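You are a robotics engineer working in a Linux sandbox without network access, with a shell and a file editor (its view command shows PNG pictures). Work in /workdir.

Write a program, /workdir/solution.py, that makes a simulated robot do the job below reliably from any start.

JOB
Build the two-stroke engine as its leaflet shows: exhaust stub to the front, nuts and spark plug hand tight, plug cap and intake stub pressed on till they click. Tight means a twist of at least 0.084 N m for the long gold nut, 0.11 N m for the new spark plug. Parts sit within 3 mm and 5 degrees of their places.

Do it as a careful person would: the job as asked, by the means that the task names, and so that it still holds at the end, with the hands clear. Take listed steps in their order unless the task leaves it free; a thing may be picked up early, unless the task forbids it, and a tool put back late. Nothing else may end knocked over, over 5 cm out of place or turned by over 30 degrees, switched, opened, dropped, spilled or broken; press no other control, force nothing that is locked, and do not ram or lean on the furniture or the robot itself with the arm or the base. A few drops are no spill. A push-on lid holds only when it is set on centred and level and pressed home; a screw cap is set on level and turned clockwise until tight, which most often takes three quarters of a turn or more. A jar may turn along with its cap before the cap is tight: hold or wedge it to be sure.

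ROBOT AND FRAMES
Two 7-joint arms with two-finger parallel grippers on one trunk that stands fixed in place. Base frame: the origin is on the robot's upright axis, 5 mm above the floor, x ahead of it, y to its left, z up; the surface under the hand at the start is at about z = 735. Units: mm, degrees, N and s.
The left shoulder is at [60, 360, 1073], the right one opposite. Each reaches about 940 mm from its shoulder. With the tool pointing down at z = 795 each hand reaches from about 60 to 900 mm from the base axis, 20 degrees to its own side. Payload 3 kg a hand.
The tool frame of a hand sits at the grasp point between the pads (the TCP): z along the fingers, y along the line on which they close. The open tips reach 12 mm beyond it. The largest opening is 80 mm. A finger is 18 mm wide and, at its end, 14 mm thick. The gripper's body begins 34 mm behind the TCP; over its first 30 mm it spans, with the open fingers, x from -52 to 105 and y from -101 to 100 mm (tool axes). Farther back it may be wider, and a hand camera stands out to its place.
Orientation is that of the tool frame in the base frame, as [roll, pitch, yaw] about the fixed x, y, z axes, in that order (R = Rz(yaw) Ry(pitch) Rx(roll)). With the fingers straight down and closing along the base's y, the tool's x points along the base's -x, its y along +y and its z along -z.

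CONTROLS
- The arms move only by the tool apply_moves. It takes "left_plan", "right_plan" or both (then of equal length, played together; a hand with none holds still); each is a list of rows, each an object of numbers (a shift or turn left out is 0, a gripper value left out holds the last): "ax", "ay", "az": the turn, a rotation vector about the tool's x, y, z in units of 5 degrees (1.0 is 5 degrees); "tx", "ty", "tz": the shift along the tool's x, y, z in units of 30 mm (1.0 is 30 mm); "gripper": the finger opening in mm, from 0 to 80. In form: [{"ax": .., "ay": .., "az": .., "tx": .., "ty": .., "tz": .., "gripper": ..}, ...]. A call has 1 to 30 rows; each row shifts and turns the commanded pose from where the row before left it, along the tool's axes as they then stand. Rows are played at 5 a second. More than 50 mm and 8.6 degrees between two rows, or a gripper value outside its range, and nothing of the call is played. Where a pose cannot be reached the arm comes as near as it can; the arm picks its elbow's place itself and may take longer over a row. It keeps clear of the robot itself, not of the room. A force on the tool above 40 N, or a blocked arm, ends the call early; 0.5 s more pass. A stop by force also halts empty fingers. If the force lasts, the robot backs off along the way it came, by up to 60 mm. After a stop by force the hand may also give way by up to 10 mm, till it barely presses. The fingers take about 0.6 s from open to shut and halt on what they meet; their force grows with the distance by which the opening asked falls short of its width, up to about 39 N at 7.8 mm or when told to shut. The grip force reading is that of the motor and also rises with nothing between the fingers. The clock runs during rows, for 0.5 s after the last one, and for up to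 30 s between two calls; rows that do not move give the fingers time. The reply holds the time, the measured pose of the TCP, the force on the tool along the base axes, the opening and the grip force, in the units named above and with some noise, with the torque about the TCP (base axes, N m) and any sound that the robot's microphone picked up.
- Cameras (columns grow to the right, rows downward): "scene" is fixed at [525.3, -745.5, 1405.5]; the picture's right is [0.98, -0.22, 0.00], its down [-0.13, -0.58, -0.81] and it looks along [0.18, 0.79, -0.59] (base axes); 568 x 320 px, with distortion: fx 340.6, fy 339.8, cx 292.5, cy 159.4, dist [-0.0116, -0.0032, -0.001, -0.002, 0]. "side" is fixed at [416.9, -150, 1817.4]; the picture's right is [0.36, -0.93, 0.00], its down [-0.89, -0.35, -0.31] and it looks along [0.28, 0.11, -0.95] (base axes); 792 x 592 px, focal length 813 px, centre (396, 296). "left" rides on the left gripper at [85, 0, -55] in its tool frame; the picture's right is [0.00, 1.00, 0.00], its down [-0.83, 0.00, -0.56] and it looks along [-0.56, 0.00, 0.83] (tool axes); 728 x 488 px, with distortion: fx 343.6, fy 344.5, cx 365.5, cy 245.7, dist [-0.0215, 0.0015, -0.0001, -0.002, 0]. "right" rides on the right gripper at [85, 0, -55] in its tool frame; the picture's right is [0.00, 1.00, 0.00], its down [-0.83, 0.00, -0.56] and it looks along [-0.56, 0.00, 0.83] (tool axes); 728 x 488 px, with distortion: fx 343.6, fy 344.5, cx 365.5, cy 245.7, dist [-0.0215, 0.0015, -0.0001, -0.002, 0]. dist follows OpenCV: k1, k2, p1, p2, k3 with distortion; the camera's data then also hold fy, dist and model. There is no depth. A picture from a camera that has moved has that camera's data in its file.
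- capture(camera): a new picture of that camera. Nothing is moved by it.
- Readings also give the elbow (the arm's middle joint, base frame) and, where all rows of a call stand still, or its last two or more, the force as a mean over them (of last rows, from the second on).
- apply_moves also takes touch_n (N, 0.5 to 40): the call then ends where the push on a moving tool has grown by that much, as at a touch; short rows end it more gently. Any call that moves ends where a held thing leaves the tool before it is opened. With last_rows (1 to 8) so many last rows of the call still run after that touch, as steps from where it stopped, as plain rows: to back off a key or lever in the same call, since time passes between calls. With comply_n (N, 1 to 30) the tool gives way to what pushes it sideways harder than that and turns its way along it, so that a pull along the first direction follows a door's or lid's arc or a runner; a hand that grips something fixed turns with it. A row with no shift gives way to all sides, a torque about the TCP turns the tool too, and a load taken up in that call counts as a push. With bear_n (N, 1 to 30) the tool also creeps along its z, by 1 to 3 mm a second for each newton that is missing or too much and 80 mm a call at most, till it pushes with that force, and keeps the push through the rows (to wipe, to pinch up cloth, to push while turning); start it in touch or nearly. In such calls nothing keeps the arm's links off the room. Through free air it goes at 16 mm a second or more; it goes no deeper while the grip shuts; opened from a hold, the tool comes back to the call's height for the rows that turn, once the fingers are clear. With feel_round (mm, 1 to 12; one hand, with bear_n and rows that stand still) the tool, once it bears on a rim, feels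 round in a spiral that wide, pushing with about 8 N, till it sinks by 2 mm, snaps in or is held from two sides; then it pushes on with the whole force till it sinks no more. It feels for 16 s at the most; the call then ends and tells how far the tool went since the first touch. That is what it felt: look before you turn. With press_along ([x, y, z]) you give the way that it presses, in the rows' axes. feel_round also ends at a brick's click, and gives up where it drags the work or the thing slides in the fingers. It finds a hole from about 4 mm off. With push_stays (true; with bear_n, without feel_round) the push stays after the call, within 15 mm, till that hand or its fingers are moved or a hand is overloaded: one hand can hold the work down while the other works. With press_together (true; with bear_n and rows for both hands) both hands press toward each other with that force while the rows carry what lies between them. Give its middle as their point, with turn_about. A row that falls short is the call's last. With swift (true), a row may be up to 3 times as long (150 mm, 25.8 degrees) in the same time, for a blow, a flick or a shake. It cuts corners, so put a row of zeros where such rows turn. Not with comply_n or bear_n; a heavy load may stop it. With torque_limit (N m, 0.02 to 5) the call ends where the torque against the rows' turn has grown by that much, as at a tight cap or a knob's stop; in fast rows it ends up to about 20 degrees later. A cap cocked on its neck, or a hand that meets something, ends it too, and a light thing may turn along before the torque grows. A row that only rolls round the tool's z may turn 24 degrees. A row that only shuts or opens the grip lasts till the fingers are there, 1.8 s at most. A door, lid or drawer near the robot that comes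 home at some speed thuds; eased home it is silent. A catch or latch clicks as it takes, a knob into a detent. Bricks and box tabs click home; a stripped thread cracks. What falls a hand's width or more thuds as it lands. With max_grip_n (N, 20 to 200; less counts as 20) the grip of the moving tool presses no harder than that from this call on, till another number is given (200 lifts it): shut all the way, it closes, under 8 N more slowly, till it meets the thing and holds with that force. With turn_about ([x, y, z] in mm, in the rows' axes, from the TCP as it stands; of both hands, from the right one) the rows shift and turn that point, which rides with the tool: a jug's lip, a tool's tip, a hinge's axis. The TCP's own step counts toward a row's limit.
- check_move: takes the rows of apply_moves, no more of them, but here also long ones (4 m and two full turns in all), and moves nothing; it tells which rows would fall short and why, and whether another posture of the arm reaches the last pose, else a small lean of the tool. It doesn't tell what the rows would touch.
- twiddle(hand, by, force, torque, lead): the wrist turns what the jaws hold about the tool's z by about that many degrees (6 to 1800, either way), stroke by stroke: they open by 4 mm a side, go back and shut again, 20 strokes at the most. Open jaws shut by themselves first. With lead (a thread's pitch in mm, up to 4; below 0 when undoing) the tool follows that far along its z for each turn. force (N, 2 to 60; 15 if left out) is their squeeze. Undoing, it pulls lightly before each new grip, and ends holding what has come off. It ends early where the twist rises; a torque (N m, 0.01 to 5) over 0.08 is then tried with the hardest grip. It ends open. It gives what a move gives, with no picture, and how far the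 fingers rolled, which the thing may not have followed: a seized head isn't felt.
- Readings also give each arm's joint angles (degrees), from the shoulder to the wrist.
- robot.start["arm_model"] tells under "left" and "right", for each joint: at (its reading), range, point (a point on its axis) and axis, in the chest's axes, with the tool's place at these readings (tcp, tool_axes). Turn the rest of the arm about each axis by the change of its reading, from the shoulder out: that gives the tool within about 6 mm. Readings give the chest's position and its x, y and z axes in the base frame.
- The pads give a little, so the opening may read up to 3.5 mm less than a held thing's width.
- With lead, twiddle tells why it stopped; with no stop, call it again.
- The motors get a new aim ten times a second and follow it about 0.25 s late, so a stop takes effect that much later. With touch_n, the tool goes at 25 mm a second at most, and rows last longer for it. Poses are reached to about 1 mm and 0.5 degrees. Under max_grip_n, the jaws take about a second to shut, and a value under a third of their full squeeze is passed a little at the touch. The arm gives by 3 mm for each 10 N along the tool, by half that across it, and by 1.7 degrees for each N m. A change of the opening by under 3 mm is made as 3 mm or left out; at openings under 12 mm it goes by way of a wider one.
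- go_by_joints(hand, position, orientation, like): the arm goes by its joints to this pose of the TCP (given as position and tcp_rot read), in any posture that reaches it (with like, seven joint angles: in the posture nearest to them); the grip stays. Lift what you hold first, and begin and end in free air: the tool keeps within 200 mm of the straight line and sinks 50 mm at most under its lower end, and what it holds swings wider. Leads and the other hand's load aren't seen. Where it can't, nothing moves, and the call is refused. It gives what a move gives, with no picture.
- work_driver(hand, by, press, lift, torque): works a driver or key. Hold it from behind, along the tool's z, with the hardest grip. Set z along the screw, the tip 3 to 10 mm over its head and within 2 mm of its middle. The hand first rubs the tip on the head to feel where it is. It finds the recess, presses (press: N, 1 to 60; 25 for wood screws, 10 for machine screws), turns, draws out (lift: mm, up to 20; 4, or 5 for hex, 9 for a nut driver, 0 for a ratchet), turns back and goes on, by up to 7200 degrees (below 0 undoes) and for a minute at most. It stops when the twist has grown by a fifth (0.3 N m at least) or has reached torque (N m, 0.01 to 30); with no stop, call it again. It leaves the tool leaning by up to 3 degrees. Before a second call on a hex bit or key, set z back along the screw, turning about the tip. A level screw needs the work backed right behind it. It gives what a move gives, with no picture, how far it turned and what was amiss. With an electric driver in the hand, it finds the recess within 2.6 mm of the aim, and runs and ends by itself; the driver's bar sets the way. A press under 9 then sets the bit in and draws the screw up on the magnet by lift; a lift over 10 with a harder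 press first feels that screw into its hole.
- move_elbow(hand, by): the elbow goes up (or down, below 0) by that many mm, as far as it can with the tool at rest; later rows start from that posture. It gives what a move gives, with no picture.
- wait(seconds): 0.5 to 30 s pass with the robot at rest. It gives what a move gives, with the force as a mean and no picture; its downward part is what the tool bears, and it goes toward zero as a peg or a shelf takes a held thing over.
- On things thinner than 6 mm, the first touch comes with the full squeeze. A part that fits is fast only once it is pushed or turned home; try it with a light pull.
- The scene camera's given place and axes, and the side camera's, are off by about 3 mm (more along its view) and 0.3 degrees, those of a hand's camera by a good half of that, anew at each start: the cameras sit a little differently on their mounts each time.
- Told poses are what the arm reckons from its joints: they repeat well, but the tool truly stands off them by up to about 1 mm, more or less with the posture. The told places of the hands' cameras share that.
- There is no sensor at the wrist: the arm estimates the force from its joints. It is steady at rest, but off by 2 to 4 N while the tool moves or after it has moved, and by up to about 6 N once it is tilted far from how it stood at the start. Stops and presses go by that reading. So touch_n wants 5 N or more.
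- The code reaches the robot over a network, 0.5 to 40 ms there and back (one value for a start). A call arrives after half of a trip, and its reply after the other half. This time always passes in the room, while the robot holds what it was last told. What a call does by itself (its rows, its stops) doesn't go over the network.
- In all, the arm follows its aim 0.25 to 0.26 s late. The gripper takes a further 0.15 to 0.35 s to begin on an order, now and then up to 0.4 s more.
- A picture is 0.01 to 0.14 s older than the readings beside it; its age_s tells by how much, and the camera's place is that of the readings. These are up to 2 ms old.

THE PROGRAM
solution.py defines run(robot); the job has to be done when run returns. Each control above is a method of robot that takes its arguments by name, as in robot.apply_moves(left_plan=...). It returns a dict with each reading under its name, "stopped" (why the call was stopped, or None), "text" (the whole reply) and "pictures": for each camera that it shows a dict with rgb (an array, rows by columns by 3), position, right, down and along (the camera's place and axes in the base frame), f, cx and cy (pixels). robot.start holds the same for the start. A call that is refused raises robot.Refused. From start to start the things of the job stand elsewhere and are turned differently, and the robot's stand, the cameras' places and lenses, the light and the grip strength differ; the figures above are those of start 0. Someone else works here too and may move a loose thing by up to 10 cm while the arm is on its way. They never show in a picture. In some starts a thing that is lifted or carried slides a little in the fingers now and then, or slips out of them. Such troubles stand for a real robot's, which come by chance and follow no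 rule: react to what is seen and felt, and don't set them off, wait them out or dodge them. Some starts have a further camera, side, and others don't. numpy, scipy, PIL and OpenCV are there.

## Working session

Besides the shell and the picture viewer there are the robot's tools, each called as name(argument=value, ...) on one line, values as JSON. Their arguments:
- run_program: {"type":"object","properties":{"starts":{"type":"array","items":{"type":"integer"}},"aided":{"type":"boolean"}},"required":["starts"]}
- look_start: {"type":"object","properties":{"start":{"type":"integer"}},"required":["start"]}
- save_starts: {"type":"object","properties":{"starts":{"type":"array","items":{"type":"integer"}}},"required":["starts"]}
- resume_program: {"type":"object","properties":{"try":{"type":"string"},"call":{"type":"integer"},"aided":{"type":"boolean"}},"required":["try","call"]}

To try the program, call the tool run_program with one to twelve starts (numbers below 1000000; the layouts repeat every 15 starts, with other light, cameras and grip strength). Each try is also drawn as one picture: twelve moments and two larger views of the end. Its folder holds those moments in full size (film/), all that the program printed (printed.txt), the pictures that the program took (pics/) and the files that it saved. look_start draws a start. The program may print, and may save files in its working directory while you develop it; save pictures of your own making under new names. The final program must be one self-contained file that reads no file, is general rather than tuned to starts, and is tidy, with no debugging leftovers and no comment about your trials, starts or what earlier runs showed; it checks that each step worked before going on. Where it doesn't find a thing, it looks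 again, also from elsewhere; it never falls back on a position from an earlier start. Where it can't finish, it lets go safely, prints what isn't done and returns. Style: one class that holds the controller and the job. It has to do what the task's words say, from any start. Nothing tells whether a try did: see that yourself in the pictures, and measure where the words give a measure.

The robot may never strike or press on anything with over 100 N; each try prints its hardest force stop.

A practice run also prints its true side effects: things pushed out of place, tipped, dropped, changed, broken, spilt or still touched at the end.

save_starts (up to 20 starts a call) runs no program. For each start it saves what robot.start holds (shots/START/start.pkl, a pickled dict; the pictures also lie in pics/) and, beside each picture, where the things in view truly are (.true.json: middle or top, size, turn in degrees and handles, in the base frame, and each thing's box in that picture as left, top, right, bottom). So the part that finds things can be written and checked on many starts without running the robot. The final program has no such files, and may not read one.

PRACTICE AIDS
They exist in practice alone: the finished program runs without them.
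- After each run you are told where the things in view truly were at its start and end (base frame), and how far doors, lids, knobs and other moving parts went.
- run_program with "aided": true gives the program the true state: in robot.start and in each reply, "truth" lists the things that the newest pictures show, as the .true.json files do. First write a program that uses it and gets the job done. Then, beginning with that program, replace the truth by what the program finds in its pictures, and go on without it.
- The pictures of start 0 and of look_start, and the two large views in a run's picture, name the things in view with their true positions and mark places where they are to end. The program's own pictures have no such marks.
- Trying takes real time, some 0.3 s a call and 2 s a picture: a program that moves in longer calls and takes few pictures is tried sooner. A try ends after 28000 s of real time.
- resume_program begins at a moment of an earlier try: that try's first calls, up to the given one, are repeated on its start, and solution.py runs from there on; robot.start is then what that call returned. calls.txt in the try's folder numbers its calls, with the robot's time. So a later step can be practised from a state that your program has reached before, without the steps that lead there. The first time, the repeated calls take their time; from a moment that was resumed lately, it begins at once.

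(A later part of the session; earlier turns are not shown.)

```bash
cd /workdir && cat src/00_head.py src/10_geometry.py src/20_parts.py src/30_vision.py src/40_kinds.py
```

```text
"""Builds the two-stroke engine from its leaflet with two arms and their hand cameras."""

import re
from contextlib import suppress
from functools import lru_cache
from itertools import product
from types import SimpleNamespace as Record

import cv2
import numpy as np
from numpy.linalg import norm
from scipy.ndimage import maximum_filter1d
from scipy.spatial import KDTree
from scipy.spatial.transform import Rotation

EDGE_FLOOR = 2.5        # weakest edge that counts, in grey levels a pixel
PIXEL_NOISE = 0.5
FOUND = 0.55            # the share of its edges that has to show for a thing to count as found
PRESENT = 0.45          # the share that will do where the thing is known to have been
LIKELY = 0.35           # the share that makes a place worth a closer look
SNUG, HAND_TIGHT = 0.14, 0.2    # twists in N m; the job asks for 0.084 on the nuts and 0.11 on the plug
CLICKS = {"click", "snap"}
HANDS = ("left", "right")
SIDE = {"left": 1.0, "right": -1.0}

# ---------------------------------------------------------------- geometry

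UP = np.array([0.0, 0.0, 1.0])
AXIS = (0.0, 0.0)


def pose(x=0.0, y=0.0, z=0.0, yaw=0.0):
    """A 4x4 frame at a place, turned about the vertical by yaw degrees."""
    c, s = np.cos(np.radians(yaw)), np.sin(np.radians(yaw))
    return np.array([[c, -s, 0, x], [s, c, 0, y], [0, 0, 1, z], [0, 0, 0, 1.0]])


def twist(shift=(0, 0, 0), turn=(0, 0, 0)):
    """A 4x4 frame from a shift and a rotation vector in degrees."""
    frame = np.eye(4)
    frame[:3, :3] = cv2.Rodrigues(np.radians(np.asarray(turn, float)))[0]
    frame[:3, 3] = shift
    return frame


def inverse(frame):
    back = np.eye(4)
    back[:3, :3] = frame[:3, :3].T
    back[:3, 3] = -frame[:3, :3].T @ frame[:3, 3]
    return back


def carry(frame, points):
    return np.asarray(points, float) @ frame[:3, :3].T + frame[:3, 3]


def shifted(frames, shifts):
    change = np.zeros(np.shape(shifts)[:-1] + (4, 4))
    change[..., :3, 3] = shifts
    return frames + change


def raised(frames, heights):
    return shifted(frames, np.multiply.outer(heights, UP))


def turns(period):
    """The frames that turn about the vertical in steps of period degrees."""
    return np.array([pose(yaw=yaw) for yaw in range(0, 360, period)])


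def rotvec(frame):
    return Rotation.from_matrix(frame[:3, :3]).as_rotvec(degrees=True)


def yaw_of(frame):
    return np.degrees(np.arctan2(frame[1, 0], frame[0, 0]))


def tilt_of(frame):
    return np.degrees(np.arccos(np.clip(frame[2, 2], -1, 1)))


def wrap(angle, period=360.0):
    return (angle + period / 2) % period - period / 2


def unit(vectors):
    return vectors / np.maximum(norm(vectors, axis=-1, keepdims=True), 1e-9)


def dot(these, those):
    return (these * those).sum(-1)


def angle_between(these, those):
    return np.degrees(np.arccos(np.clip(dot(these, those), -1, 1)))


def between(start, end, share):
    """The frame that lies a share of the way from start to end."""
    frame = start @ twist(turn=rotvec(inverse(start) @ end) * share)
    frame[:3, 3] = start[:3, 3] + (end[:3, 3] - start[:3, 3]) * share
    return frame


# ------------------------------------------------------------------ shapes
# A shape is a set of upright convex prisms (a core polygon grown by a radius)
# and of the edges that a camera can see on them.


def rect(half_x, half_y, x=0.0, y=0.0):
    return [(x + half_x, y - half_y), (x + half_x, y + half_y),
            (x - half_x, y + half_y), (x - half_x, y - half_y)]


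def hexagon(flats):
    angles = np.radians(30 + 60 * np.arange(6))
    return flats / np.sqrt(3) * np.c_[np.cos(angles), np.sin(angles)]


def prism(core, radius, low, high, edges="ts", solid=True):
    """edges names what shows: t(op outline), b(ottom outline), s(ides)."""
    return Record(core=np.array(core, float).reshape(-1, 2), radius=radius,
                  low=low, high=high, edges=edges, solid=solid)


def hole(core, radius, height):
    return prism(core, radius, height, height, "t", solid=False)


def spread(length, step, least=1):
    count = max(least, int(length / step + 0.613))
    return (np.arange(count) + 0.5) / count


def corner_arcs(core):
    """For each corner of a core, the range of directions that it faces."""
    if len(core) == 1:
        return [(0.0, 2 * np.pi)]
    sides = np.roll(core, -1, 0) - core
    facing = np.arctan2(-sides[:, 0], sides[:, 1])
    return [(facing[i - 1], (facing[i] - facing[i - 1]) % (2 * np.pi)) for i in range(len(core))]


def outline(part, step):
    """Points round a prism, with their outward normals."""
    points, angles = [], []
    for i, (first, sweep) in enumerate(corner_arcs(part.core)):
        corner, following = part.core[i], part.core[(i + 1) % len(part.core)]
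        if part.radius > 0:
            shares = spread(part.radius * sweep, step, int(sweep * 2.6))
            points.append(np.tile(corner, (len(shares), 1)))
            angles.append(first + sweep * shares)
        if len(part.core) > 1:
            shares = spread(norm(following - corner), step)
            points.append(corner + shares[:, None] * (following - corner))
            angles.append(np.full(len(shares), first + sweep))
    angles = np.concatenate(angles)
    normals = np.c_[np.cos(angles), np.sin(angles)]
    return np.vstack(points) + part.radius * normals, normals


def faces(part):
    """The planes (normal, offset) that bound a prism, its round sides cut into facets."""
    angles = np.concatenate([first + sweep * np.linspace(0, 1, 2 + int(sweep * 2 * (part.radius > 0)))[1:]
                             for first, sweep in corner_arcs(part.core)])
    normals = np.c_[np.cos(angles), np.sin(angles)]
    offsets = (normals @ part.core.T).max(1) + 0.97 * part.radius
    return np.vstack([np.c_[normals, np.zeros(len(normals)), offsets],
                      [0, 0, 1, part.high], [0, 0, -1, -part.low]])


def skin(parts, spacing):
    """Points all over the faces of prisms."""
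    points = []
    for part in parts:
        rim = np.vstack([outline(part, spacing)[0]] + [part.core] * (part.radius == 0))
        grid = rim.min(0) + list(product(*(size * spread(size, spacing) for size in np.ptp(rim, axis=0))))
        sides = faces(part)[:-2]
        inside = grid[(grid @ sides[:, :2].T < sides[:, 3]).all(1)]
        layers = [(rim, z) for z in np.linspace(part.low, part.high, 2 + int((part.high - part.low) / spacing))]
        layers += [(inside, part.low), (inside, part.high)]
        points += [np.c_[layer, np.full(len(layer), z)] for layer, z in layers]
    return np.vstack(points)


def shape(parts, step):
    """Gathers the level edges of prisms, their bounding planes and points on their skin."""
    solids = [faces(part) for part in parts if part.solid]
    points, tangents = [np.zeros((0, 3))], [np.zeros((0, 3))]
    for part in parts:
        rim, normals = outline(part, step)
        for height in [part.high] * ("t" in part.edges) + [part.low] * ("b" in part.edges):
            edge, shown = np.c_[rim, np.full(len(rim), height)], np.ones(len(rim), bool)
            for planes in solids * part.solid:
                outside = edge @ planes[:, :3].T - planes[:, 3]
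                shown &= (outside[:, :-2].max(1) > -0.05) | (outside[:, -2:].max(1) > 0.01)
            points.append(edge[shown])
            tangents.append(np.c_[-normals[:, 1], normals[:, 0], np.zeros(len(rim))][shown])
    skins = [skin([part], 10) for part in parts if part.solid]
    whole = np.vstack(skins)
    middle = (whole.min(0) + whole.max(0)) / 2
    return Record(parts=parts, step=step, points=np.vstack(points), tangents=np.vstack(tangents), solids=solids,
                  skins=skins, skin=whole, middle=middle, radius=norm(whole - middle, axis=1).max())


def with_rings(model, frame, *radii):
    """A shape with further edges: circles round the z axis of a frame."""
    for radius in radii:
        rim, normals = outline(hole(AXIS, radius, 0), model.step / 2)
        model.points = np.vstack([model.points, rim @ frame[:3, :2].T + frame[:3, 3]])
        model.tangents = np.vstack([model.tangents, (normals[:, ::-1] * [-1, 1]) @ frame[:3, :2].T])
    return model


def edges_from(model, eye):
    """A shape's edge points and tangents, with the upright outlines seen from an eye."""
    points, tangents = [model.points], [model.tangents]
    for part in model.parts:
        if "s" not in part.edges:
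            continue
        heights = part.low + (part.high - part.low) * spread(part.high - part.low, model.step)
        for corner, (first, sweep) in zip(part.core, corner_arcs(part.core)):
            feet = [corner]
            if part.radius > 0:
                to_eye = eye[:2] - corner
                aside = np.arccos(min(1.0, part.radius / max(norm(to_eye), 1e-6)))
                angles = np.arctan2(to_eye[1], to_eye[0]) + np.array([aside, -aside])
                feet = [corner + part.radius * np.array([np.cos(a), np.sin(a)])
                        for a in angles if aside > 0 and (a - first) % (2 * np.pi) <= sweep]
            for foot in feet:
                points.append(np.c_[np.tile(foot, (len(heights), 1)), heights])
                tangents.append(np.tile(UP, (len(heights), 1)))
    return np.vstack(points), np.vstack(tangents)


def hidden_by(solids, points, eye, grow=-0.12):
    """Which points have one of the solids between them and the eye."""
    hidden = np.zeros(len(points), bool)
    for planes in solids:
        room = planes[:, 3] + grow - points @ planes[:, :3].T
        rate = (eye - points) @ planes[:, :3].T
        rate[np.abs(rate) < 1e-9] = 1e-9
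        enter = np.where(rate < 0, room / rate, 0).max(1)
        leave = np.where(rate > 0, room / rate, 1).min(1)
        hidden |= np.maximum(enter, 0) < np.minimum(leave, 1)
    return hidden


# ----------------------------------------------------------------- terrain
# Maps of how high things stand, a cell to the millimetre, with everything grown sideways by a margin.

MAP_CORNER, MAP_SIZE = np.array([150.0, -950.0]), (1050, 1900)
TIGHT, CLOSE, NEAR, WIDE, FAR = 1, 2, 6, 13, 60
ROOM_VALUES = {0: 30, CLOSE: 5, 4: 4, NEAR: 3, 9: 2, WIDE: 1}   # what each further margin is worth in a cramped place
LEAST, ROOMY, AMPLE = (TIGHT, CLOSE, NEAR), (NEAR, NEAR, WIDE), (WIDE, WIDE, FAR)   # for the fingers, palm and arm


def terrain_of(things, bench):
    """A function that gives the map of things on the bench for a margin."""
    blocks = [carry(thing.frame, points) for thing in things for points in thing.model.skins]
    heights = np.full(MAP_SIZE, bench, np.float32)
    for block in sorted(blocks, key=lambda points: points[:, 2].max()):
        cells = np.round(block[:, :2] - MAP_CORNER).astype(np.int32)
        cv2.fillConvexPoly(heights, cv2.convexHull(cells[:, ::-1].copy()), float(block[:, 2].max()))

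    @lru_cache(maxsize=None)
    def grown(margin):
        square = round(0.42 * margin)
        return cv2.dilate(cv2.dilate(heights, np.ones((2 * square + 1,) * 2)),
                          cv2.getStructuringElement(cv2.MORPH_CROSS, (3, 3)), iterations=margin - square)

    return grown


def height_at(heights, points):
    rows, columns = (np.clip(points[..., i] - MAP_CORNER[i] + 0.5, 0, MAP_SIZE[i] - 1).astype(int) for i in (0, 1))
    return heights[rows, columns]


def depth_in(heights, frames, points):
    """For each frame, how far its points would have to rise to be over a map; below 0 where they are."""
    placed = np.swapaxes(frames[..., :3, :3] @ points.T + frames[..., :3, 3:], -1, -2)
    return (height_at(heights, placed) - placed[..., 2]).max(-1)


# ------------------------------------------------------------------- parts
# Sizes in mm. Each part's origin is the middle of its foot. The crankcase's origin is on the bench
# under the piston, with x toward the intake and y to the back; fitted parts share those axes.

DECK, INTAKE, STUD_TOP = 92.0, 70.0, 197.0
STUDS = [(-28.0, 28.0), (28.0, -28.0), (28.0, 28.0), (-28.0, -28.0)]
PLAIN_STUDS, DOWEL_STUDS = STUDS[:2], STUDS[2:]
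POCKET = (82.0, 0.0)
PEGS = (-75, -25, 25, 75)

CRANKCASE = shape(
    [prism(rect(109.7, 61, 25.05), 0, 0, 7.8, "t"),
     prism(rect(31.35, 31.45), 9.6, DECK - 6, DECK, "t"),
     prism(rect(41, 39), 0, 8, DECK - 6, ""),
     prism(rect(18, 47), 0, 31, 68, ""),
     prism(rect(8, 60), 0, 42, 58, ""),
     prism(rect(36.05, 26.1, 74.05), 0, 26, INTAKE, "t"),
     prism(rect(5, 30, 86), 0, 8, 26, ""),
     prism(AXIS, 19.7, DECK + 12, DECK + 47, "s"),
     hole(AXIS, 19.55, DECK),
     hole(rect(13.8, 11.8, *POCKET), 0, INTAKE)]
    + [hole(stud, 6.1, DECK) for stud in DOWEL_STUDS]
    + [prism(stud, 3.15, DECK, STUD_TOP - 18, "s") for stud in STUDS]
    + [prism(stud, 3.45, STUD_TOP - 18, STUD_TOP - 1.5, "s") for stud in STUDS]
    + [prism((x, y), 5.5, 7.8, 12, "") for x in (-74, 124) for y in (-51, 51)], 3)

BOARD = shape([prism(rect(104.8, 119.8), 0, 0, 14, "t"),
               prism(rect(26, 22, -68, 85.2), 0, 14, 29.7, "t"), hole(rect(14.3, 12, -68, 85.2), 0, 29.7)]
              + [prism((x, y), 3, 14, top, "") for x in PEGS for y, top in ((-92, 19), (-40, 28))], 4)
RACK = shape([prism(rect(50, 100), 0, 0, 5.6, "t")] + [prism(rect(2.5, 100, x), 0, 6, 15.6, "") for x in (-25, 25)]
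             + [hole((0, y), 20.85, 17.6) for y in (-55, 55)], 4)
LEAFLET = shape([hole(rect(210, 155, 0, 155), 0, 0)]
                + [prism(rect(210, 5, 0, y), 0, -3, 0, "") for y in range(5, 310, 10)], 6)
TOWER = shape([prism(rect(45, 45), 0, DECK, STUD_TOP + 8), prism(AXIS, 11, DECK, 254)], 20)    # the built engine
BEHIND_CRANKCASE = shape([prism(rect(330, 90, 0, 340), 0, 0, 280, "")], 20)     # kept clear till the leaflet is found


def gasket_shape(dowel_hole):
    return shape([prism(AXIS, 32, 0, 2, "t"), hole(AXIS, 20.85, 2)]
                 + [prism(stud, 10.5, 0, 2, "t") for stud in STUDS]
                 + [hole(stud, 4.3, 2) for stud in PLAIN_STUDS]
                 + [hole(stud, dowel_hole, 2) for stud in DOWEL_STUDS], 2)


BASE_GASKET, HEAD_GASKET = gasket_shape(6.1), gasket_shape(4.3)
DOWEL = shape([prism(AXIS, 5.35, 0.2, 14.8, "tbs"), hole(AXIS, 3.95, 14.9), hole(AXIS, 3.95, 0.1)], 1)
BARREL = shape([prism(rect(28, 28), 16.5, 0, 61.2, "t"), prism(AXIS, 27.8, 61.2, 62, "t"), hole(AXIS, 20.4, 62),
                prism(rect(15, 8, 0, -53), 0, 11, 41, "")]
               + [prism(stud, 9.3, 61.2, 62, "t") for stud in STUDS]
               + [prism(0.75 * np.array(stud), 7, 61.2, 62, "") for stud in STUDS]
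               + [hole(stud, 4.27, 62) for stud in PLAIN_STUDS]
               + [hole(stud, 6.07, 62) for stud in DOWEL_STUDS], 2)
BARREL = with_rings(BARREL, twist((0, -61.5, 26), (90, 0, 0)), 16.6, 9)
HEAD = shape([prism(rect(31.4, 30.4), 12.5, 0, 9.5, "t"), prism(AXIS, 13.5, 9, 25.7, "t"), hole(AXIS, 7.45, 25.5)]
             + [prism(stud, 8.8, 9, 26.1, "t") for stud in STUDS] + [hole(stud, 4.27, 26.1) for stud in STUDS]
             + [prism(rect(1.45, 37.9, x), 0, 9, 25.6, "t") for x in (-15.5, 15.5)]
< truncated lines 344-509 >
...hat was found.
    """
    unknowns = list(things) + list(mounts)
    column = {id(item): 6 * i for i, item in enumerate(unknowns)}
    matches = []
    for reach in reaches:
        matches = [m for view in views for thing in things if (m := find_edges(view, thing, reach))]
        for scale in np.geomspace(reach * 0.8, max(0.8, reach * 0.3), 5):
            normal, right = np.zeros((6 * len(unknowns),) * 2), np.zeros(6 * len(unknowns))
            for match in matches:
                misses, weights, by_thing, by_mount = edge_terms(match, scale)
                slots = column[id(match.thing)] + np.arange(6)
                for mount in (match.view.mount, match.view.sway):
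                    if id(mount) in column:
                        slots = np.r_[slots, column[id(mount)] + np.arange(6)]
                        by_thing = np.c_[by_thing, by_mount]
                weighted = by_thing.T * weights / PIXEL_NOISE ** 2
                normal[np.ix_(slots, slots)] += weighted @ by_thing
                right[slots] += weighted @ misses
            for item in unknowns:
                slots = column[id(item)] + np.arange(6)
                off = inverse(item.axes) @ inverse(item.expected) @ item.frame @ item.axes
                turn, lever = item.axes[:3, :3].T, np.cross(item.axes[:3, 3], np.eye(3))
                change = np.block([[turn, turn @ lever], [0 * turn, turn]]) / item.slack[:, None]
                normal[np.ix_(slots, slots)] += change.T @ change
                right[slots] -= change.T @ (np.r_[off[:3, 3], rotvec(off)] / item.slack)
            steps = np.linalg.solve(normal, right).reshape(-1, 6)
            for item, step in zip(unknowns, steps):
                item.frame = item.frame @ twist(step[:3], step[3:])
    for thing in things:
        found = [np.clip(2 - np.abs(edge_terms(m, 0.8)[0]) / 0.8, 0, 1) for m in matches if m.thing is thing]
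        thing.seen = sum(map(len, found))
        thing.score = np.concatenate(found).mean() if found else 0.0


def colour_of(view, frame, radius, name):
    """The logarithms of the colour on a circle, a flat ring's thickness over a frame; NaN if that is hidden."""
    rim = outline(hole(AXIS, radius, 0), radius / 6)[0]
    points = carry(frame, np.c_[rim, np.full(len(rim), 2.2)])
    points = points[in_picture(view, project(view, points)) & ~blocked(view, points, [name])]
    if len(points) < 6:
        return np.full(3, np.nan)
    return np.log(np.median(sample(view.smooth, project(view, points)[None])[0], 0) + 8)


def guess(model, frame, slack, names=(), held=False, axes=None):
    """A thing, or a camera mount, that is thought to be at a frame, give or take the slack."""
    return Record(model=model, frame=frame, expected=frame, slack=np.array(slack, float), names=names, held=held,
                  axes=np.eye(4) if axes is None else axes, score=0.0, seen=0)


def resting(model, frame, slack, names=()):
    """A guess whose slack runs along the room's axes, about the thing's middle."""
    return guess(model, frame, slack, names, axes=inverse(frame) @ twist(carry(frame, model.middle)))


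def best_views(views, thing, count):
    """The views that show a thing from nearest by and most from above."""
    middle, ranked = carry(thing.frame, thing.model.middle), []
    for view in views:
        ray = view.told[:3, 3] - middle
        before = middle + unit(ray) * (thing.model.radius + 3)
        if in_picture(view, project(view, middle), 12) and not blocked(view, before[None], thing.names)[0]:
            ranked.append((norm(ray) / (0.5 + unit(ray)[2]), view))
    return [view for _, view in sorted(ranked, key=lambda entry: entry[0])[:count]]


def edge_field(views, grid, height):
    """The views' edges on a level grid, as mean vectors of their doubled direction."""
    total, count = np.zeros(grid.shape, np.float32), np.full(grid.shape[:2] + (1,), 0.5, np.float32)
    rough = np.dstack([cv2.resize(grid, None, fx=0.125, fy=0.125), np.full(np.array(grid.shape[:2]) // 8, height)])
    for view in views:
        pixels = project(view, rough)
        shown = in_picture(view, pixels) & (unit(view.told[:3, 3] - rough)[..., 2] > 0.45)
        shown[shown] = ~blocked(view, rough[shown])
        if not shown.any():
            continue
        pixels = cv2.resize(pixels.astype(np.float32), None, fx=8, fy=8)
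        shown = cv2.resize(shown.astype(np.float32), None, fx=8, fy=8)[..., None]
        flat = cv2.GaussianBlur(np.sqrt(sample(view.rgb, pixels) + np.float32(30)), (0, 0), 0.7)
        gx, gy = cv2.Scharr(flat, -1, 1, 0, scale=0.43), cv2.Scharr(flat, -1, 0, 1, scale=0.43)
        xx, yy, xy = (cv2.transform(product, np.ones((1, 3))) for product in (gx * gx, gy * gy, gx * gy))
        floor = 2 * EDGE_FLOOR ** 2 + 0.3 * cv2.blur(xx + yy, (5, 5))
        total += np.dstack([xx - yy, 2 * xy]) * (shown / (xx + yy + floor)[..., None])
        count += shown
    return total / count


def sightings(model, frames, views, centre, half, cell, most):
    """The likeliest poses of a shape within half mm of a centre: one of the frames, shifted level."""
    xs, ys = (middle + cell * np.arange(-8 * int(reach / cell / 8 + 2), 8 * int(reach / cell / 8 + 2))
              for middle, reach in zip(centre, np.add(half, model.radius)))
    grid = np.dstack(np.meshgrid(xs, ys))
    fields, size = {}, int((model.radius + norm(model.middle)) / cell) + 2
    best, which = np.zeros(grid.shape[:2], np.float32), np.zeros(grid.shape[:2], int)
    for index, frame in enumerate(frames):
        eye = carry(inverse(frame), frame[:3, 3] + 3000 * UP)
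        points, tangents = edges_from(model, eye)
        tangents = tangents @ frame[:3, :3].T
        keep = (np.abs(tangents[:, 2]) < 0.8) & ~hidden_by(model.solids, points, eye)
        levels = np.round(carry(frame, points)[:, 2] / 3)
        keep &= (levels[:, None] == levels[keep]).mean(1) > 0.07
        points, levels, (tx, ty) = carry(frame, points[keep]), levels[keep], unit(tangents[keep, :2]).T
        facing = (ty - 1j * tx) ** 2
        lengthwise = (facing * facing.sum().conjugate()).real > 0
        cells, scores = np.round(points[:, 1::-1] / cell).astype(int) + size, []
        for group in (lengthwise == value for value in np.unique(lengthwise)):
            scores.append(np.zeros(grid.shape[:2], np.float32))
            for level in np.unique(levels[group]):
                if level not in fields:
                    fields[level] = cv2.split(edge_field(views, grid, points[levels == level, 2].mean()))
                chosen = group & (levels == level)
                for field, weights in zip(fields[level], (facing.real, facing.imag)):
                    kernel = np.zeros((2 * size + 1,) * 2, np.float32)
                    np.add.at(kernel, tuple(cells[chosen].T), weights[chosen] / group.sum())
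                    scores[-1] += cv2.filter2D(field, -1, kernel, borderType=cv2.BORDER_CONSTANT)
        score = np.sqrt(np.maximum(scores[0], 0) * np.maximum(scores[-1], 0))
        which[score > best] = index
        best = np.maximum(best, score)
    peaks = (best == cv2.dilate(best, np.ones((7, 7)))) & (best > 0.1) & (np.abs(grid - centre) <= half).all(2)
    order = np.argsort(-best[peaks])[:most]
    return [(score, shifted(frames[index], (*place, 0)))
            for score, index, place in zip(best[peaks][order], which[peaks][order], grid[peaks][order])]


# ------------------------------------------------------------------- steps

ROUND = 15              # the step in which the turns of a round part are tried
LEANS = (0, 12, -12, 24, -24, 35, -35, 45, -45, 54, -54, 70, -70, 90, -90, 112, -112, 135, -135, 158, -158, 180)


def grip_at(width, zone, spot, opening, play=0.0, pitch=0.0, roll=0.0, offset=(0.0, 0.0, 0.0)):
    """A way to hold a part that is so wide along a zone of points: tool poses in the part's frame.

    The pads take it at a spot, leaning by a pitch about their closing line; the spot could as well be turned by up to
    play degrees. A hand that is rolled or off centre as it closes (taking) pushes a light part into line (frame).
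    """
    lean = twist(turn=(0, pitch, 0)) @ twist((-offset[0], 0, -PAD - offset[2]))
    return Record(width=width, zone=zone, spot=spot, opening=opening, play=play, frame=spot @ DOWN @ lean,
                  taking=spot @ DOWN @ twist(turn=(roll, 0, 0)) @ lean @ pose(y=-offset[1]),
                  cost=(min(abs(pitch), 54) / 18) ** 2 + (roll / 7) ** 2)


def grips(width, zone, height, spots=((0, 0, 0),), pitches=LEANS, rolls=(0,), spare=12.0, play=90.0):
    """The usual grips at a height and at spots (x, y, yaw), where a part is so wide between the heights of a zone."""
    return [grip_at(width, np.linspace((x, y, zone[0]), (x, y, zone[1]), 21), pose(x, y, height, yaw), width + spare,
                    play, pitch, roll) for pitch in pitches for roll in rolls for x, y, yaw in spots]


def end_grips(length, radius):
    """Grips of a lying part by its two ends."""
    zone = np.linspace((-radius, 0, length / 2), (radius, 0, length / 2), 21)
    spot = pose(0, 0, length / 2, 90) @ twist(turn=(90, 0, 0))
    return [grip_at(length, zone, spot, length + 10, 4.0, pitch) for pitch in (0, 20, -20)]


def bite_of(zone):
    """How well the pads cover a grip's zone that is given in the tool's frame; 1 is ample."""
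    length = norm(zone[..., -1, :] - zone[..., 0, :], axis=-1).max()
    inside = np.minimum(PAD_HALF - np.abs(zone[..., 0]), np.minimum(TIP - zone[..., 2], zone[..., 2] + 5))
    return (inside > min(1.5, length / 5)).mean(-1) * length / min(length, 10)


def kind(label, model, holds, period, base, seat, mouth, drop, tumbles=(), two_ended=False, squeeze=200,
         lead=None, thread=0.0, pressed=False, face=None):
    """A kind of part. It looks the same every period degrees, and if two-ended also upside down.

    Its foot belongs at the height seat on its base, and meets its guide at the height mouth. It may be let go
    up to drop mm above the seat, and screws on from there by thread mm. tumbles are the turns in which it can lie
    when it has fallen over. A flat ring shows its colour at the radius face.
    """
    likes = turns(period)
    if two_ended:
        flip = twist(model.middle) @ twist(turn=(180, 0, 0)) @ pose(yaw=90 * (period == 180)) @ twist(-model.middle)
        likes = np.concatenate([likes, flip @ likes])
    rests = []
    for fallen in (twist(turn=turn) for turn in [(0, 0, 0), *tumbles]):
        yaws = turns(6)[:1 if period == ROUND else period // 6] if abs(fallen[2, 2]) > 0.9 else turns(12)
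        rests.append(yaws[:15 if two_ended and period < 180 else None]
                     @ raised(fallen, -carry(fallen, model.skin)[:, 2].min() * (fallen[2, 2] < 1)))
    return Record(label=label, model=model, grips=holds, period=period, likes=likes, base=base, seat=seat, mouth=mouth,
                  drop=drop, rests=rests, squeeze=squeeze, lead=lead, thread=thread, pressed=pressed, face=face,
                  slides_down=two_ended and not lead, seat_turns=turns(ROUND if lead else period),
                  half_turns=likes[np.abs(likes[:, 0, 0]) > 0.99])


UPSIDE_DOWN = (180, 0, 0)
GASKET_GRIPS = grips(64, (0, 2), 4.5, [(0, 0, 0), (0, 0, 90)], LEANS[:7], play=4)
DOWEL_GRIPS = (grips(10.5, (0, 15), 11, pitches=(*LEANS[:15], 62, -62), rolls=(0, 12, -12), spare=10)
               + end_grips(15, 5.3))
NUT_GRIPS = (grips(13, (0, 18), 12, [(0, 0, 30)], LEANS[:11]) + grips(14.5, (0, 18), 12, pitches=LEANS[7:15])
             + end_grips(18, 6.5))
PLUG_GRIPS = grips(11.2, (28, 55), 42, [(0, 0, 0), (0, 0, 30)], LEANS[:17], spare=16) + end_grips(65, 3)
REED_GRIPS = (grips(36, (24.7, 33), 31, play=4) + grips(42, (24.7, 33), 31, [(0, 0, 90)], play=4)
              + grips(50, (24.7, 33), 31, [(0, 0, 51.4), (0, 0, -51.4)], LEANS[:7], play=17))
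BARREL_SPOTS = [(32.7 * x, 32.7 * y, 90 * x * x + flip)
                for flip in (0, 180) for x, y in ((1, 0), (-1, 0), (0, 1), (0, -1))]
KINDS = {
    "dowel": kind("dowel", DOWEL, DOWEL_GRIPS, ROUND,
                  "crankcase", DECK - 4.5, STUD_TOP, 95, [(0, 90, 0)], two_ended=True),
    "green": kind("green base gasket", BASE_GASKET, GASKET_GRIPS, 180,
                  "crankcase", DECK - 0.8, STUD_TOP, 95, two_ended=True, squeeze=20, face=26.5),
    "barrel": kind("cylinder barrel", BARREL, grips(26.5, (45, 61), 57, BARREL_SPOTS, LEANS[:5], play=1), 360,
                   "crankcase", DECK + 2, STUD_TOP, 9),
    "copper": kind("copper head gasket", HEAD_GASKET, GASKET_GRIPS, 180,
                   "crankcase", DECK + 63.3, STUD_TOP, 32, two_ended=True, squeeze=20, face=26.5),
    "head": kind("head", HEAD, grips(34, (10, 25.5), 20, [(0, 0, 90)], LEANS[:7], spare=10, play=1), 180,
                 "crankcase", DECK + 64.5, STUD_TOP, 8),
    "washer": kind("washer", WASHER, grips(16.5, (0.5, 2.5), 5, pitches=LEANS[:11]), ROUND,
                   "crankcase", DECK + 91.1, STUD_TOP, 8, two_ended=True, face=6.4),
    "nut": kind("long gold nut", NUT, NUT_GRIPS, 60,
                "crankcase", DECK + 100.3, STUD_TOP, 0, [(0, 90, 0)], two_ended=True, lead=1.0, thread=6.2),
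    "plug": kind("spark plug", PLUG, PLUG_GRIPS, 60,
                 "head", 19, 25.7, 0, [(0, 97, 0)], lead=1.25, thread=5.1),
    "cap": kind("plug cap", CAP, grips(20.6, (8, 42), 30) + end_grips(45.5, 8), ROUND,
                "plug", 37, 66, 0, [(0, 90, 0), UPSIDE_DOWN], pressed=True),
    "reed": kind("reed valve", REED, REED_GRIPS, 180,
                 "crankcase", INTAKE - 24, INTAKE, 8, [(56, 0, 0), (0, 72, 0), UPSIDE_DOWN]),
    "stub": kind("intake stub", STUB, grips(26.2, (11, 37), 27) + end_grips(37, 8), ROUND,
                 "reed", 28.2, 34, 0, [(0, 97, 0), UPSIDE_DOWN], pressed=True),
}

# The parts in the leaflet's order, each with its place on its base.
SEATS = {**{f"dowel {i + 1}": stud for i, stud in enumerate(DOWEL_STUDS)},
         "green": AXIS, "barrel": AXIS, "copper": AXIS, "head": AXIS,
         **{f"{name} {i + 1}": stud for name in ("washer", "nut") for i, stud in enumerate(STUDS)},
         "plug": AXIS, "cap": AXIS, "reed": POCKET, "stub": AXIS}

# The pegs, holes and rails that the kit's holders have for the parts.
HOLDERS = {"green": ("rack", (0, -55, 15.6)), "copper": ("rack", (0, 55, 15.6)),
           **{f"washer {i + 1}": ("board", (x, -40, 23)) for i, x in enumerate(PEGS)},
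           **{f"nut {i + 1}": ("board", (x, -92, 14)) for i, x in enumerate(PEGS)},
           "plug": ("board", (25, 20, 6.5)), "cap": ("board", (72, 75, 14)),
           "stub": ("board", (0, 85, 8.7)), "reed": ("board", (-68, 85.2, 5))}

# How each fixture leans, on which side of the crankcase it is sought, and how far its edges are followed.
FIXTURES = {"leaflet": (LEAFLET, twist((0, 0, 5.5), (60, 0, 0)), (0, 210, 0), (24, 12, 6, 3)),
            "board": (BOARD, np.eye(4), (280, 30, 0), (6, 3, 2)),
            "rack": (RACK, np.eye(4), (-330, 0, 0), (6, 3, 2))}


def kind_of(name):
    return KINDS[name.split()[0]]
```

```bash
cd /workdir && sed -n 56,200p src/20_parts.py; sed -n 1,130p src/30_vision.py
```

```text
             + [prism(rect(1.45, 37.9, x), 0, 9, 25.6, "t") for x in (-15.5, 15.5)]
             + [prism(rect(1.45, 28, x), 0, 9, 25.6, "t") for x in (-42.45, 42.45)]
             + [prism(rect(1.2, 14, 0, y), 0, 9, 24.6, "t") for y in (-27, 27)], 2)
WASHER = shape([prism(AXIS, 8.4, 0.55, 2.45, "tb"), hole(AXIS, 4.2, 2.45), hole(AXIS, 4.2, 0.55)], 1)
NUT = shape([prism(hexagon(13), 0, 0, 18, "tbs"), hole(AXIS, 3.83, 18), hole(AXIS, 3.83, 0)], 1)
PLUG = shape([prism(AXIS, 6.8, 0, 8, "s"), prism(AXIS, 11.9, 8, 10, "b"), prism(AXIS, 10, 10, 14.7, ""),
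              prism(hexagon(20.8), 0, 14.7, 26.5, "ts"), prism(AXIS, 5.6, 26.5, 55, "s"),
              prism(AXIS, 2.95, 55, 65, "s")], 1)
CAP = shape([prism(AXIS, 10.3, 0, 42.5, "bs"), prism(AXIS, 8.6, 42.5, 45.5, "t")], 1.5)
REED = shape([prism(rect(14.8, 11.8), 6.2, 24.7, 33, "tb"), hole(AXIS, 9, 33),
              prism(rect(13, 8.5), 0, 11, 24.7, ""), prism(rect(13, 1.4), 0, 0, 11, "")], 1.5)
STUB = shape([prism(AXIS, 8.4, 0, 6, ""), prism(AXIS, 16.85, 6, 9, "tb"),
              prism(AXIS, 12.9, 9, 37, "t"), prism(AXIS, 13.55, 25.2, 33.4, "tbs"), hole(AXIS, 9.35, 37)], 1.5)

DOWN = np.diag([-1.0, 1.0, -1.0, 1.0])
PAD, TIP, PAD_HALF = 5.0, 12.2, 8.8     # from the TCP to the pads' best spot and to their ends; half their width
PAD_SPOT = twist((0, 0, PAD))

# Points that lie so deep under the hand's and the arm's surface that no stud can pass between them unnoticed.
PALM_DEPTH, ARM_DEPTH = 3, 7
PALM = skin([prism(rect(18, 100), 0, -100, -37), prism([(10, 0), (0, 75), (-10, 0), (0, -75)], 18, -100, -78),
             prism(rect(14, 13, -35), 0, -77, -45), prism(rect(14, 11, 90), 0, -79, -48),
             prism(rect(28, 4, 47), 0, -97, -63)], 9)
FLANGES = {hand: skin([prism([(22, 0), (5, 72), (-5, 72), (-22, 0)] * np.array(side), 20, -147, -110)], 14)
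           for hand, side in SIDE.items()}
WRIST = skin([prism(AXIS, 38, -76, 100), prism([(0, -17), (0, 17), (-108, 25), (-108, 20)], 20, -44, 44)], 14)
FOREARM = skin([prism([(0, 0), (-110, 0)], 46, 30, 100), prism([(0, 0), (-110, 0)], 39, 100, 124),
                prism([(-90, 0), (-150, 0)], 47, -15, 100), prism([(-190, 0), (-330, 0)], 48, -48, 75)], 14)


@lru_cache(maxsize=None)
def fingers_at(gap):
    """The fingers in the tool's frame at an opening."""
    parts = [prism(rect(wide, (far - near) / 2, 0, side * (gap + near + far) / 2), 0, low, high)
             for wide, near, far, low, high in ((PAD_HALF, 0, 13.5, -5.2, TIP), (10, 8, 20, -16, -5.2),
                                                (10.5, 11, 27, -34, -16)) for side in (1, -1)]
    fingers = shape(parts, 20)
    fingers.skin = np.vstack([skin(parts[:2], 4), skin(parts[2:], 7)])
    return fingers


# ------------------------------------------------------------------ vision


def make_view(picture, mount):
    """A picture with its camera. The told place is corrected by the camera's mount and by the arm's own error."""
    told = np.eye(4)
    u, _, vt = np.linalg.svd(np.array([picture["right"], picture["down"], picture["along"]], float).T)
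    told[:3, :3], told[:3, 3] = u @ vt, picture["position"]
    rgb = np.asarray(picture["rgb"], np.uint8)
    return Record(rgb=rgb, smooth=cv2.GaussianBlur(rgb.astype(np.float32), (0, 0), 0.6), told=told, mount=mount,
                  sway=guess(None, np.eye(4), [0.35, 0.35, 0.35, 0.04, 0.04, 0.04]),
                  focal=np.array([picture["f"], picture.get("fy", picture["f"])], float),
                  centre=np.array([picture["cx"], picture["cy"]], float) - 0.5,
                  dist=np.array(picture.get("dist", np.zeros(5)), float), blockers=[])


def camera_of(view):
    return view.told @ view.mount.frame @ view.sway.frame


def to_pixels(view, seen):
    """Pixels of points that are given in the camera's frame."""
    depth = np.maximum(seen[..., 2], 1.0)
    x, y = np.clip(seen[..., 0] / depth, -1.8, 1.8), np.clip(seen[..., 1] / depth, -1.8, 1.8)
    k1, k2, p1, p2, k3 = view.dist
    r2 = x * x + y * y
    radial = 1 + r2 * (k1 + r2 * (k2 + r2 * k3))
    bent = np.stack([x * radial + 2 * p1 * x * y + p2 * (r2 + 2 * x * x),
                     y * radial + p1 * (r2 + 2 * y * y) + 2 * p2 * x * y], -1)
    return bent * view.focal + view.centre


def project(view, points):
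    return to_pixels(view, carry(inverse(camera_of(view)), points))


def in_picture(view, pixels, border=3):
    rows, columns = view.rgb.shape[:2]
    return ((pixels > border) & (pixels < np.array([columns, rows]) - 1 - border)).all(-1)


def sample(image, pixels):
    pixels = pixels.astype(np.float32)
    return cv2.remap(image, pixels[..., 0], pixels[..., 1], cv2.INTER_LINEAR, borderMode=cv2.BORDER_REPLICATE)


def blocked(view, points, but=()):
    """Which points lie behind the fingers or behind a thing that stood there when the picture was taken."""
    hidden = np.zeros(len(points), bool)
    eye = camera_of(view)[:3, 3]
    rays = unit(points - eye)
    for name, model, frame in view.blockers:
        if name in but:
            continue
        towards = carry(frame, model.middle) - eye
        near = towards @ towards - (rays @ towards) ** 2 < (model.radius + 1) ** 2
        if near.any():
            back = inverse(frame)
            hidden[near] |= hidden_by(model.solids, carry(back, points[near]), carry(back, eye),
                                      0.6 if name == "fingers" else -0.4)
    return hidden


def frame_in(view, thing):
    """Where a thing was in the room for a view; a held thing's frame is kept relative to the tool."""
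    return view.tool @ thing.frame if thing.held else thing.frame


def visible_edges(view, thing):
    """The thing's edge points that show in a view, with their pixels and the picture's edge normals."""
    frame = frame_in(view, thing)
    to_camera = inverse(camera_of(view)) @ frame
    eye = inverse(to_camera)[:3, 3]
    points, tangents = edges_from(thing.model, eye)
    pixels = to_pixels(view, carry(to_camera, points))
    keep = in_picture(view, pixels) & (np.abs((unit(points - eye) * tangents).sum(1)) < 0.97)
    keep[keep] = ~hidden_by(thing.model.solids, points[keep], eye)
    keep[keep] = ~blocked(view, carry(frame, points[keep]), but=thing.names)
    points, pixels = points[keep], pixels[keep]
    along = unit(to_pixels(view, carry(to_camera, points + 0.05 * tangents[keep])) - pixels)
    return points, pixels, np.c_[-along[:, 1], along[:, 0]]


def find_edges(view, thing, reach):
    """For each visible edge point, the three strongest picture edges within reach pixels across it."""
    points, pixels, normals = visible_edges(view, thing)
    if len(points) < 6:
        return None
    steps = np.arange(-reach - 1.5, reach + 1.6, 0.5)
    across = pixels[:, None] + steps[:, None] * normals[:, None]
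    along = np.c_[normals[:, 1], -normals[:, 0]][:, None]
    lanes = np.sqrt([sample(view.smooth, across + k * along) + 30 for k in (-1.0, 0.0, 1.0)])
    slope = 24 * np.sqrt(((lanes[:, :, 2:] - lanes[:, :, :-2]).mean(0) ** 2).mean(2))
    askew = 12 * np.sqrt(((lanes[2] - lanes[0]) ** 2).mean(2))[:, 2:-2]
    before, middle, after = slope[:, :-2], slope[:, 1:-1], slope[:, 2:]
    peaks = np.where((middle > before) & (middle >= after) & (middle > np.maximum(EDGE_FLOOR, 1.7 * askew)), middle, 0)
    peaks[peaks < 0.35 * maximum_filter1d(peaks, 11, axis=1)] = 0
    exact = steps[2:-2] + 0.25 * (after - before) / np.maximum(2 * middle - before - after, 1e-6)
    best = np.argsort(-peaks, 1)[:, :3]
    strength = np.take_along_axis(peaks, best, 1)
    offsets = np.where(strength > 0, np.take_along_axis(exact, best, 1), 1e3)
    return Record(view=view, thing=thing, points=points, pixels=pixels, normals=normals,
                  offsets=offsets, trust=strength / (strength + 2 * EDGE_FLOOR))


def edge_terms(match, scale):
    """Misses in pixels, their weights, and their derivatives by the thing's pose and by the camera's mount."""
    to_camera = inverse(camera_of(match.view)) @ frame_in(match.view, match.thing)
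    seen = carry(to_camera, match.points)
    moved = ((to_pixels(match.view, seen) - match.pixels) * match.normals).sum(1)
    misses = match.offsets - moved[:, None]
    weights = match.trust / (1 + (misses / scale) ** 2) ** 2
    rows, choice = np.arange(len(seen)), weights.argmax(1)
    pull = match.normals * match.view.focal / seen[:, 2:]
    pull = np.c_[pull, -(pull * seen[:, :2]).sum(1) / seen[:, 2]]
    local = pull @ to_camera[:3, :3]
    return (misses[rows, choice], weights[rows, choice],
            np.c_[local, np.radians(np.cross(match.points, local))],
            -np.c_[pull, np.radians(np.cross(seen, pull))])


def fit(things, views, reaches=(6, 3, 2), mounts=()):
    """Slide the things (and the given camera mounts) till their edges lie on the pictures' edges.

    Each is drawn toward its `expected` frame within its `slack` (mm and degrees, along its `axes`).
    Sets each thing's `score`: the share of its visible edges that was found.
    """
    unknowns = list(things) + list(mounts)
    column = {id(item): 6 * i for i, item in enumerate(unknowns)}
    matches = []
```

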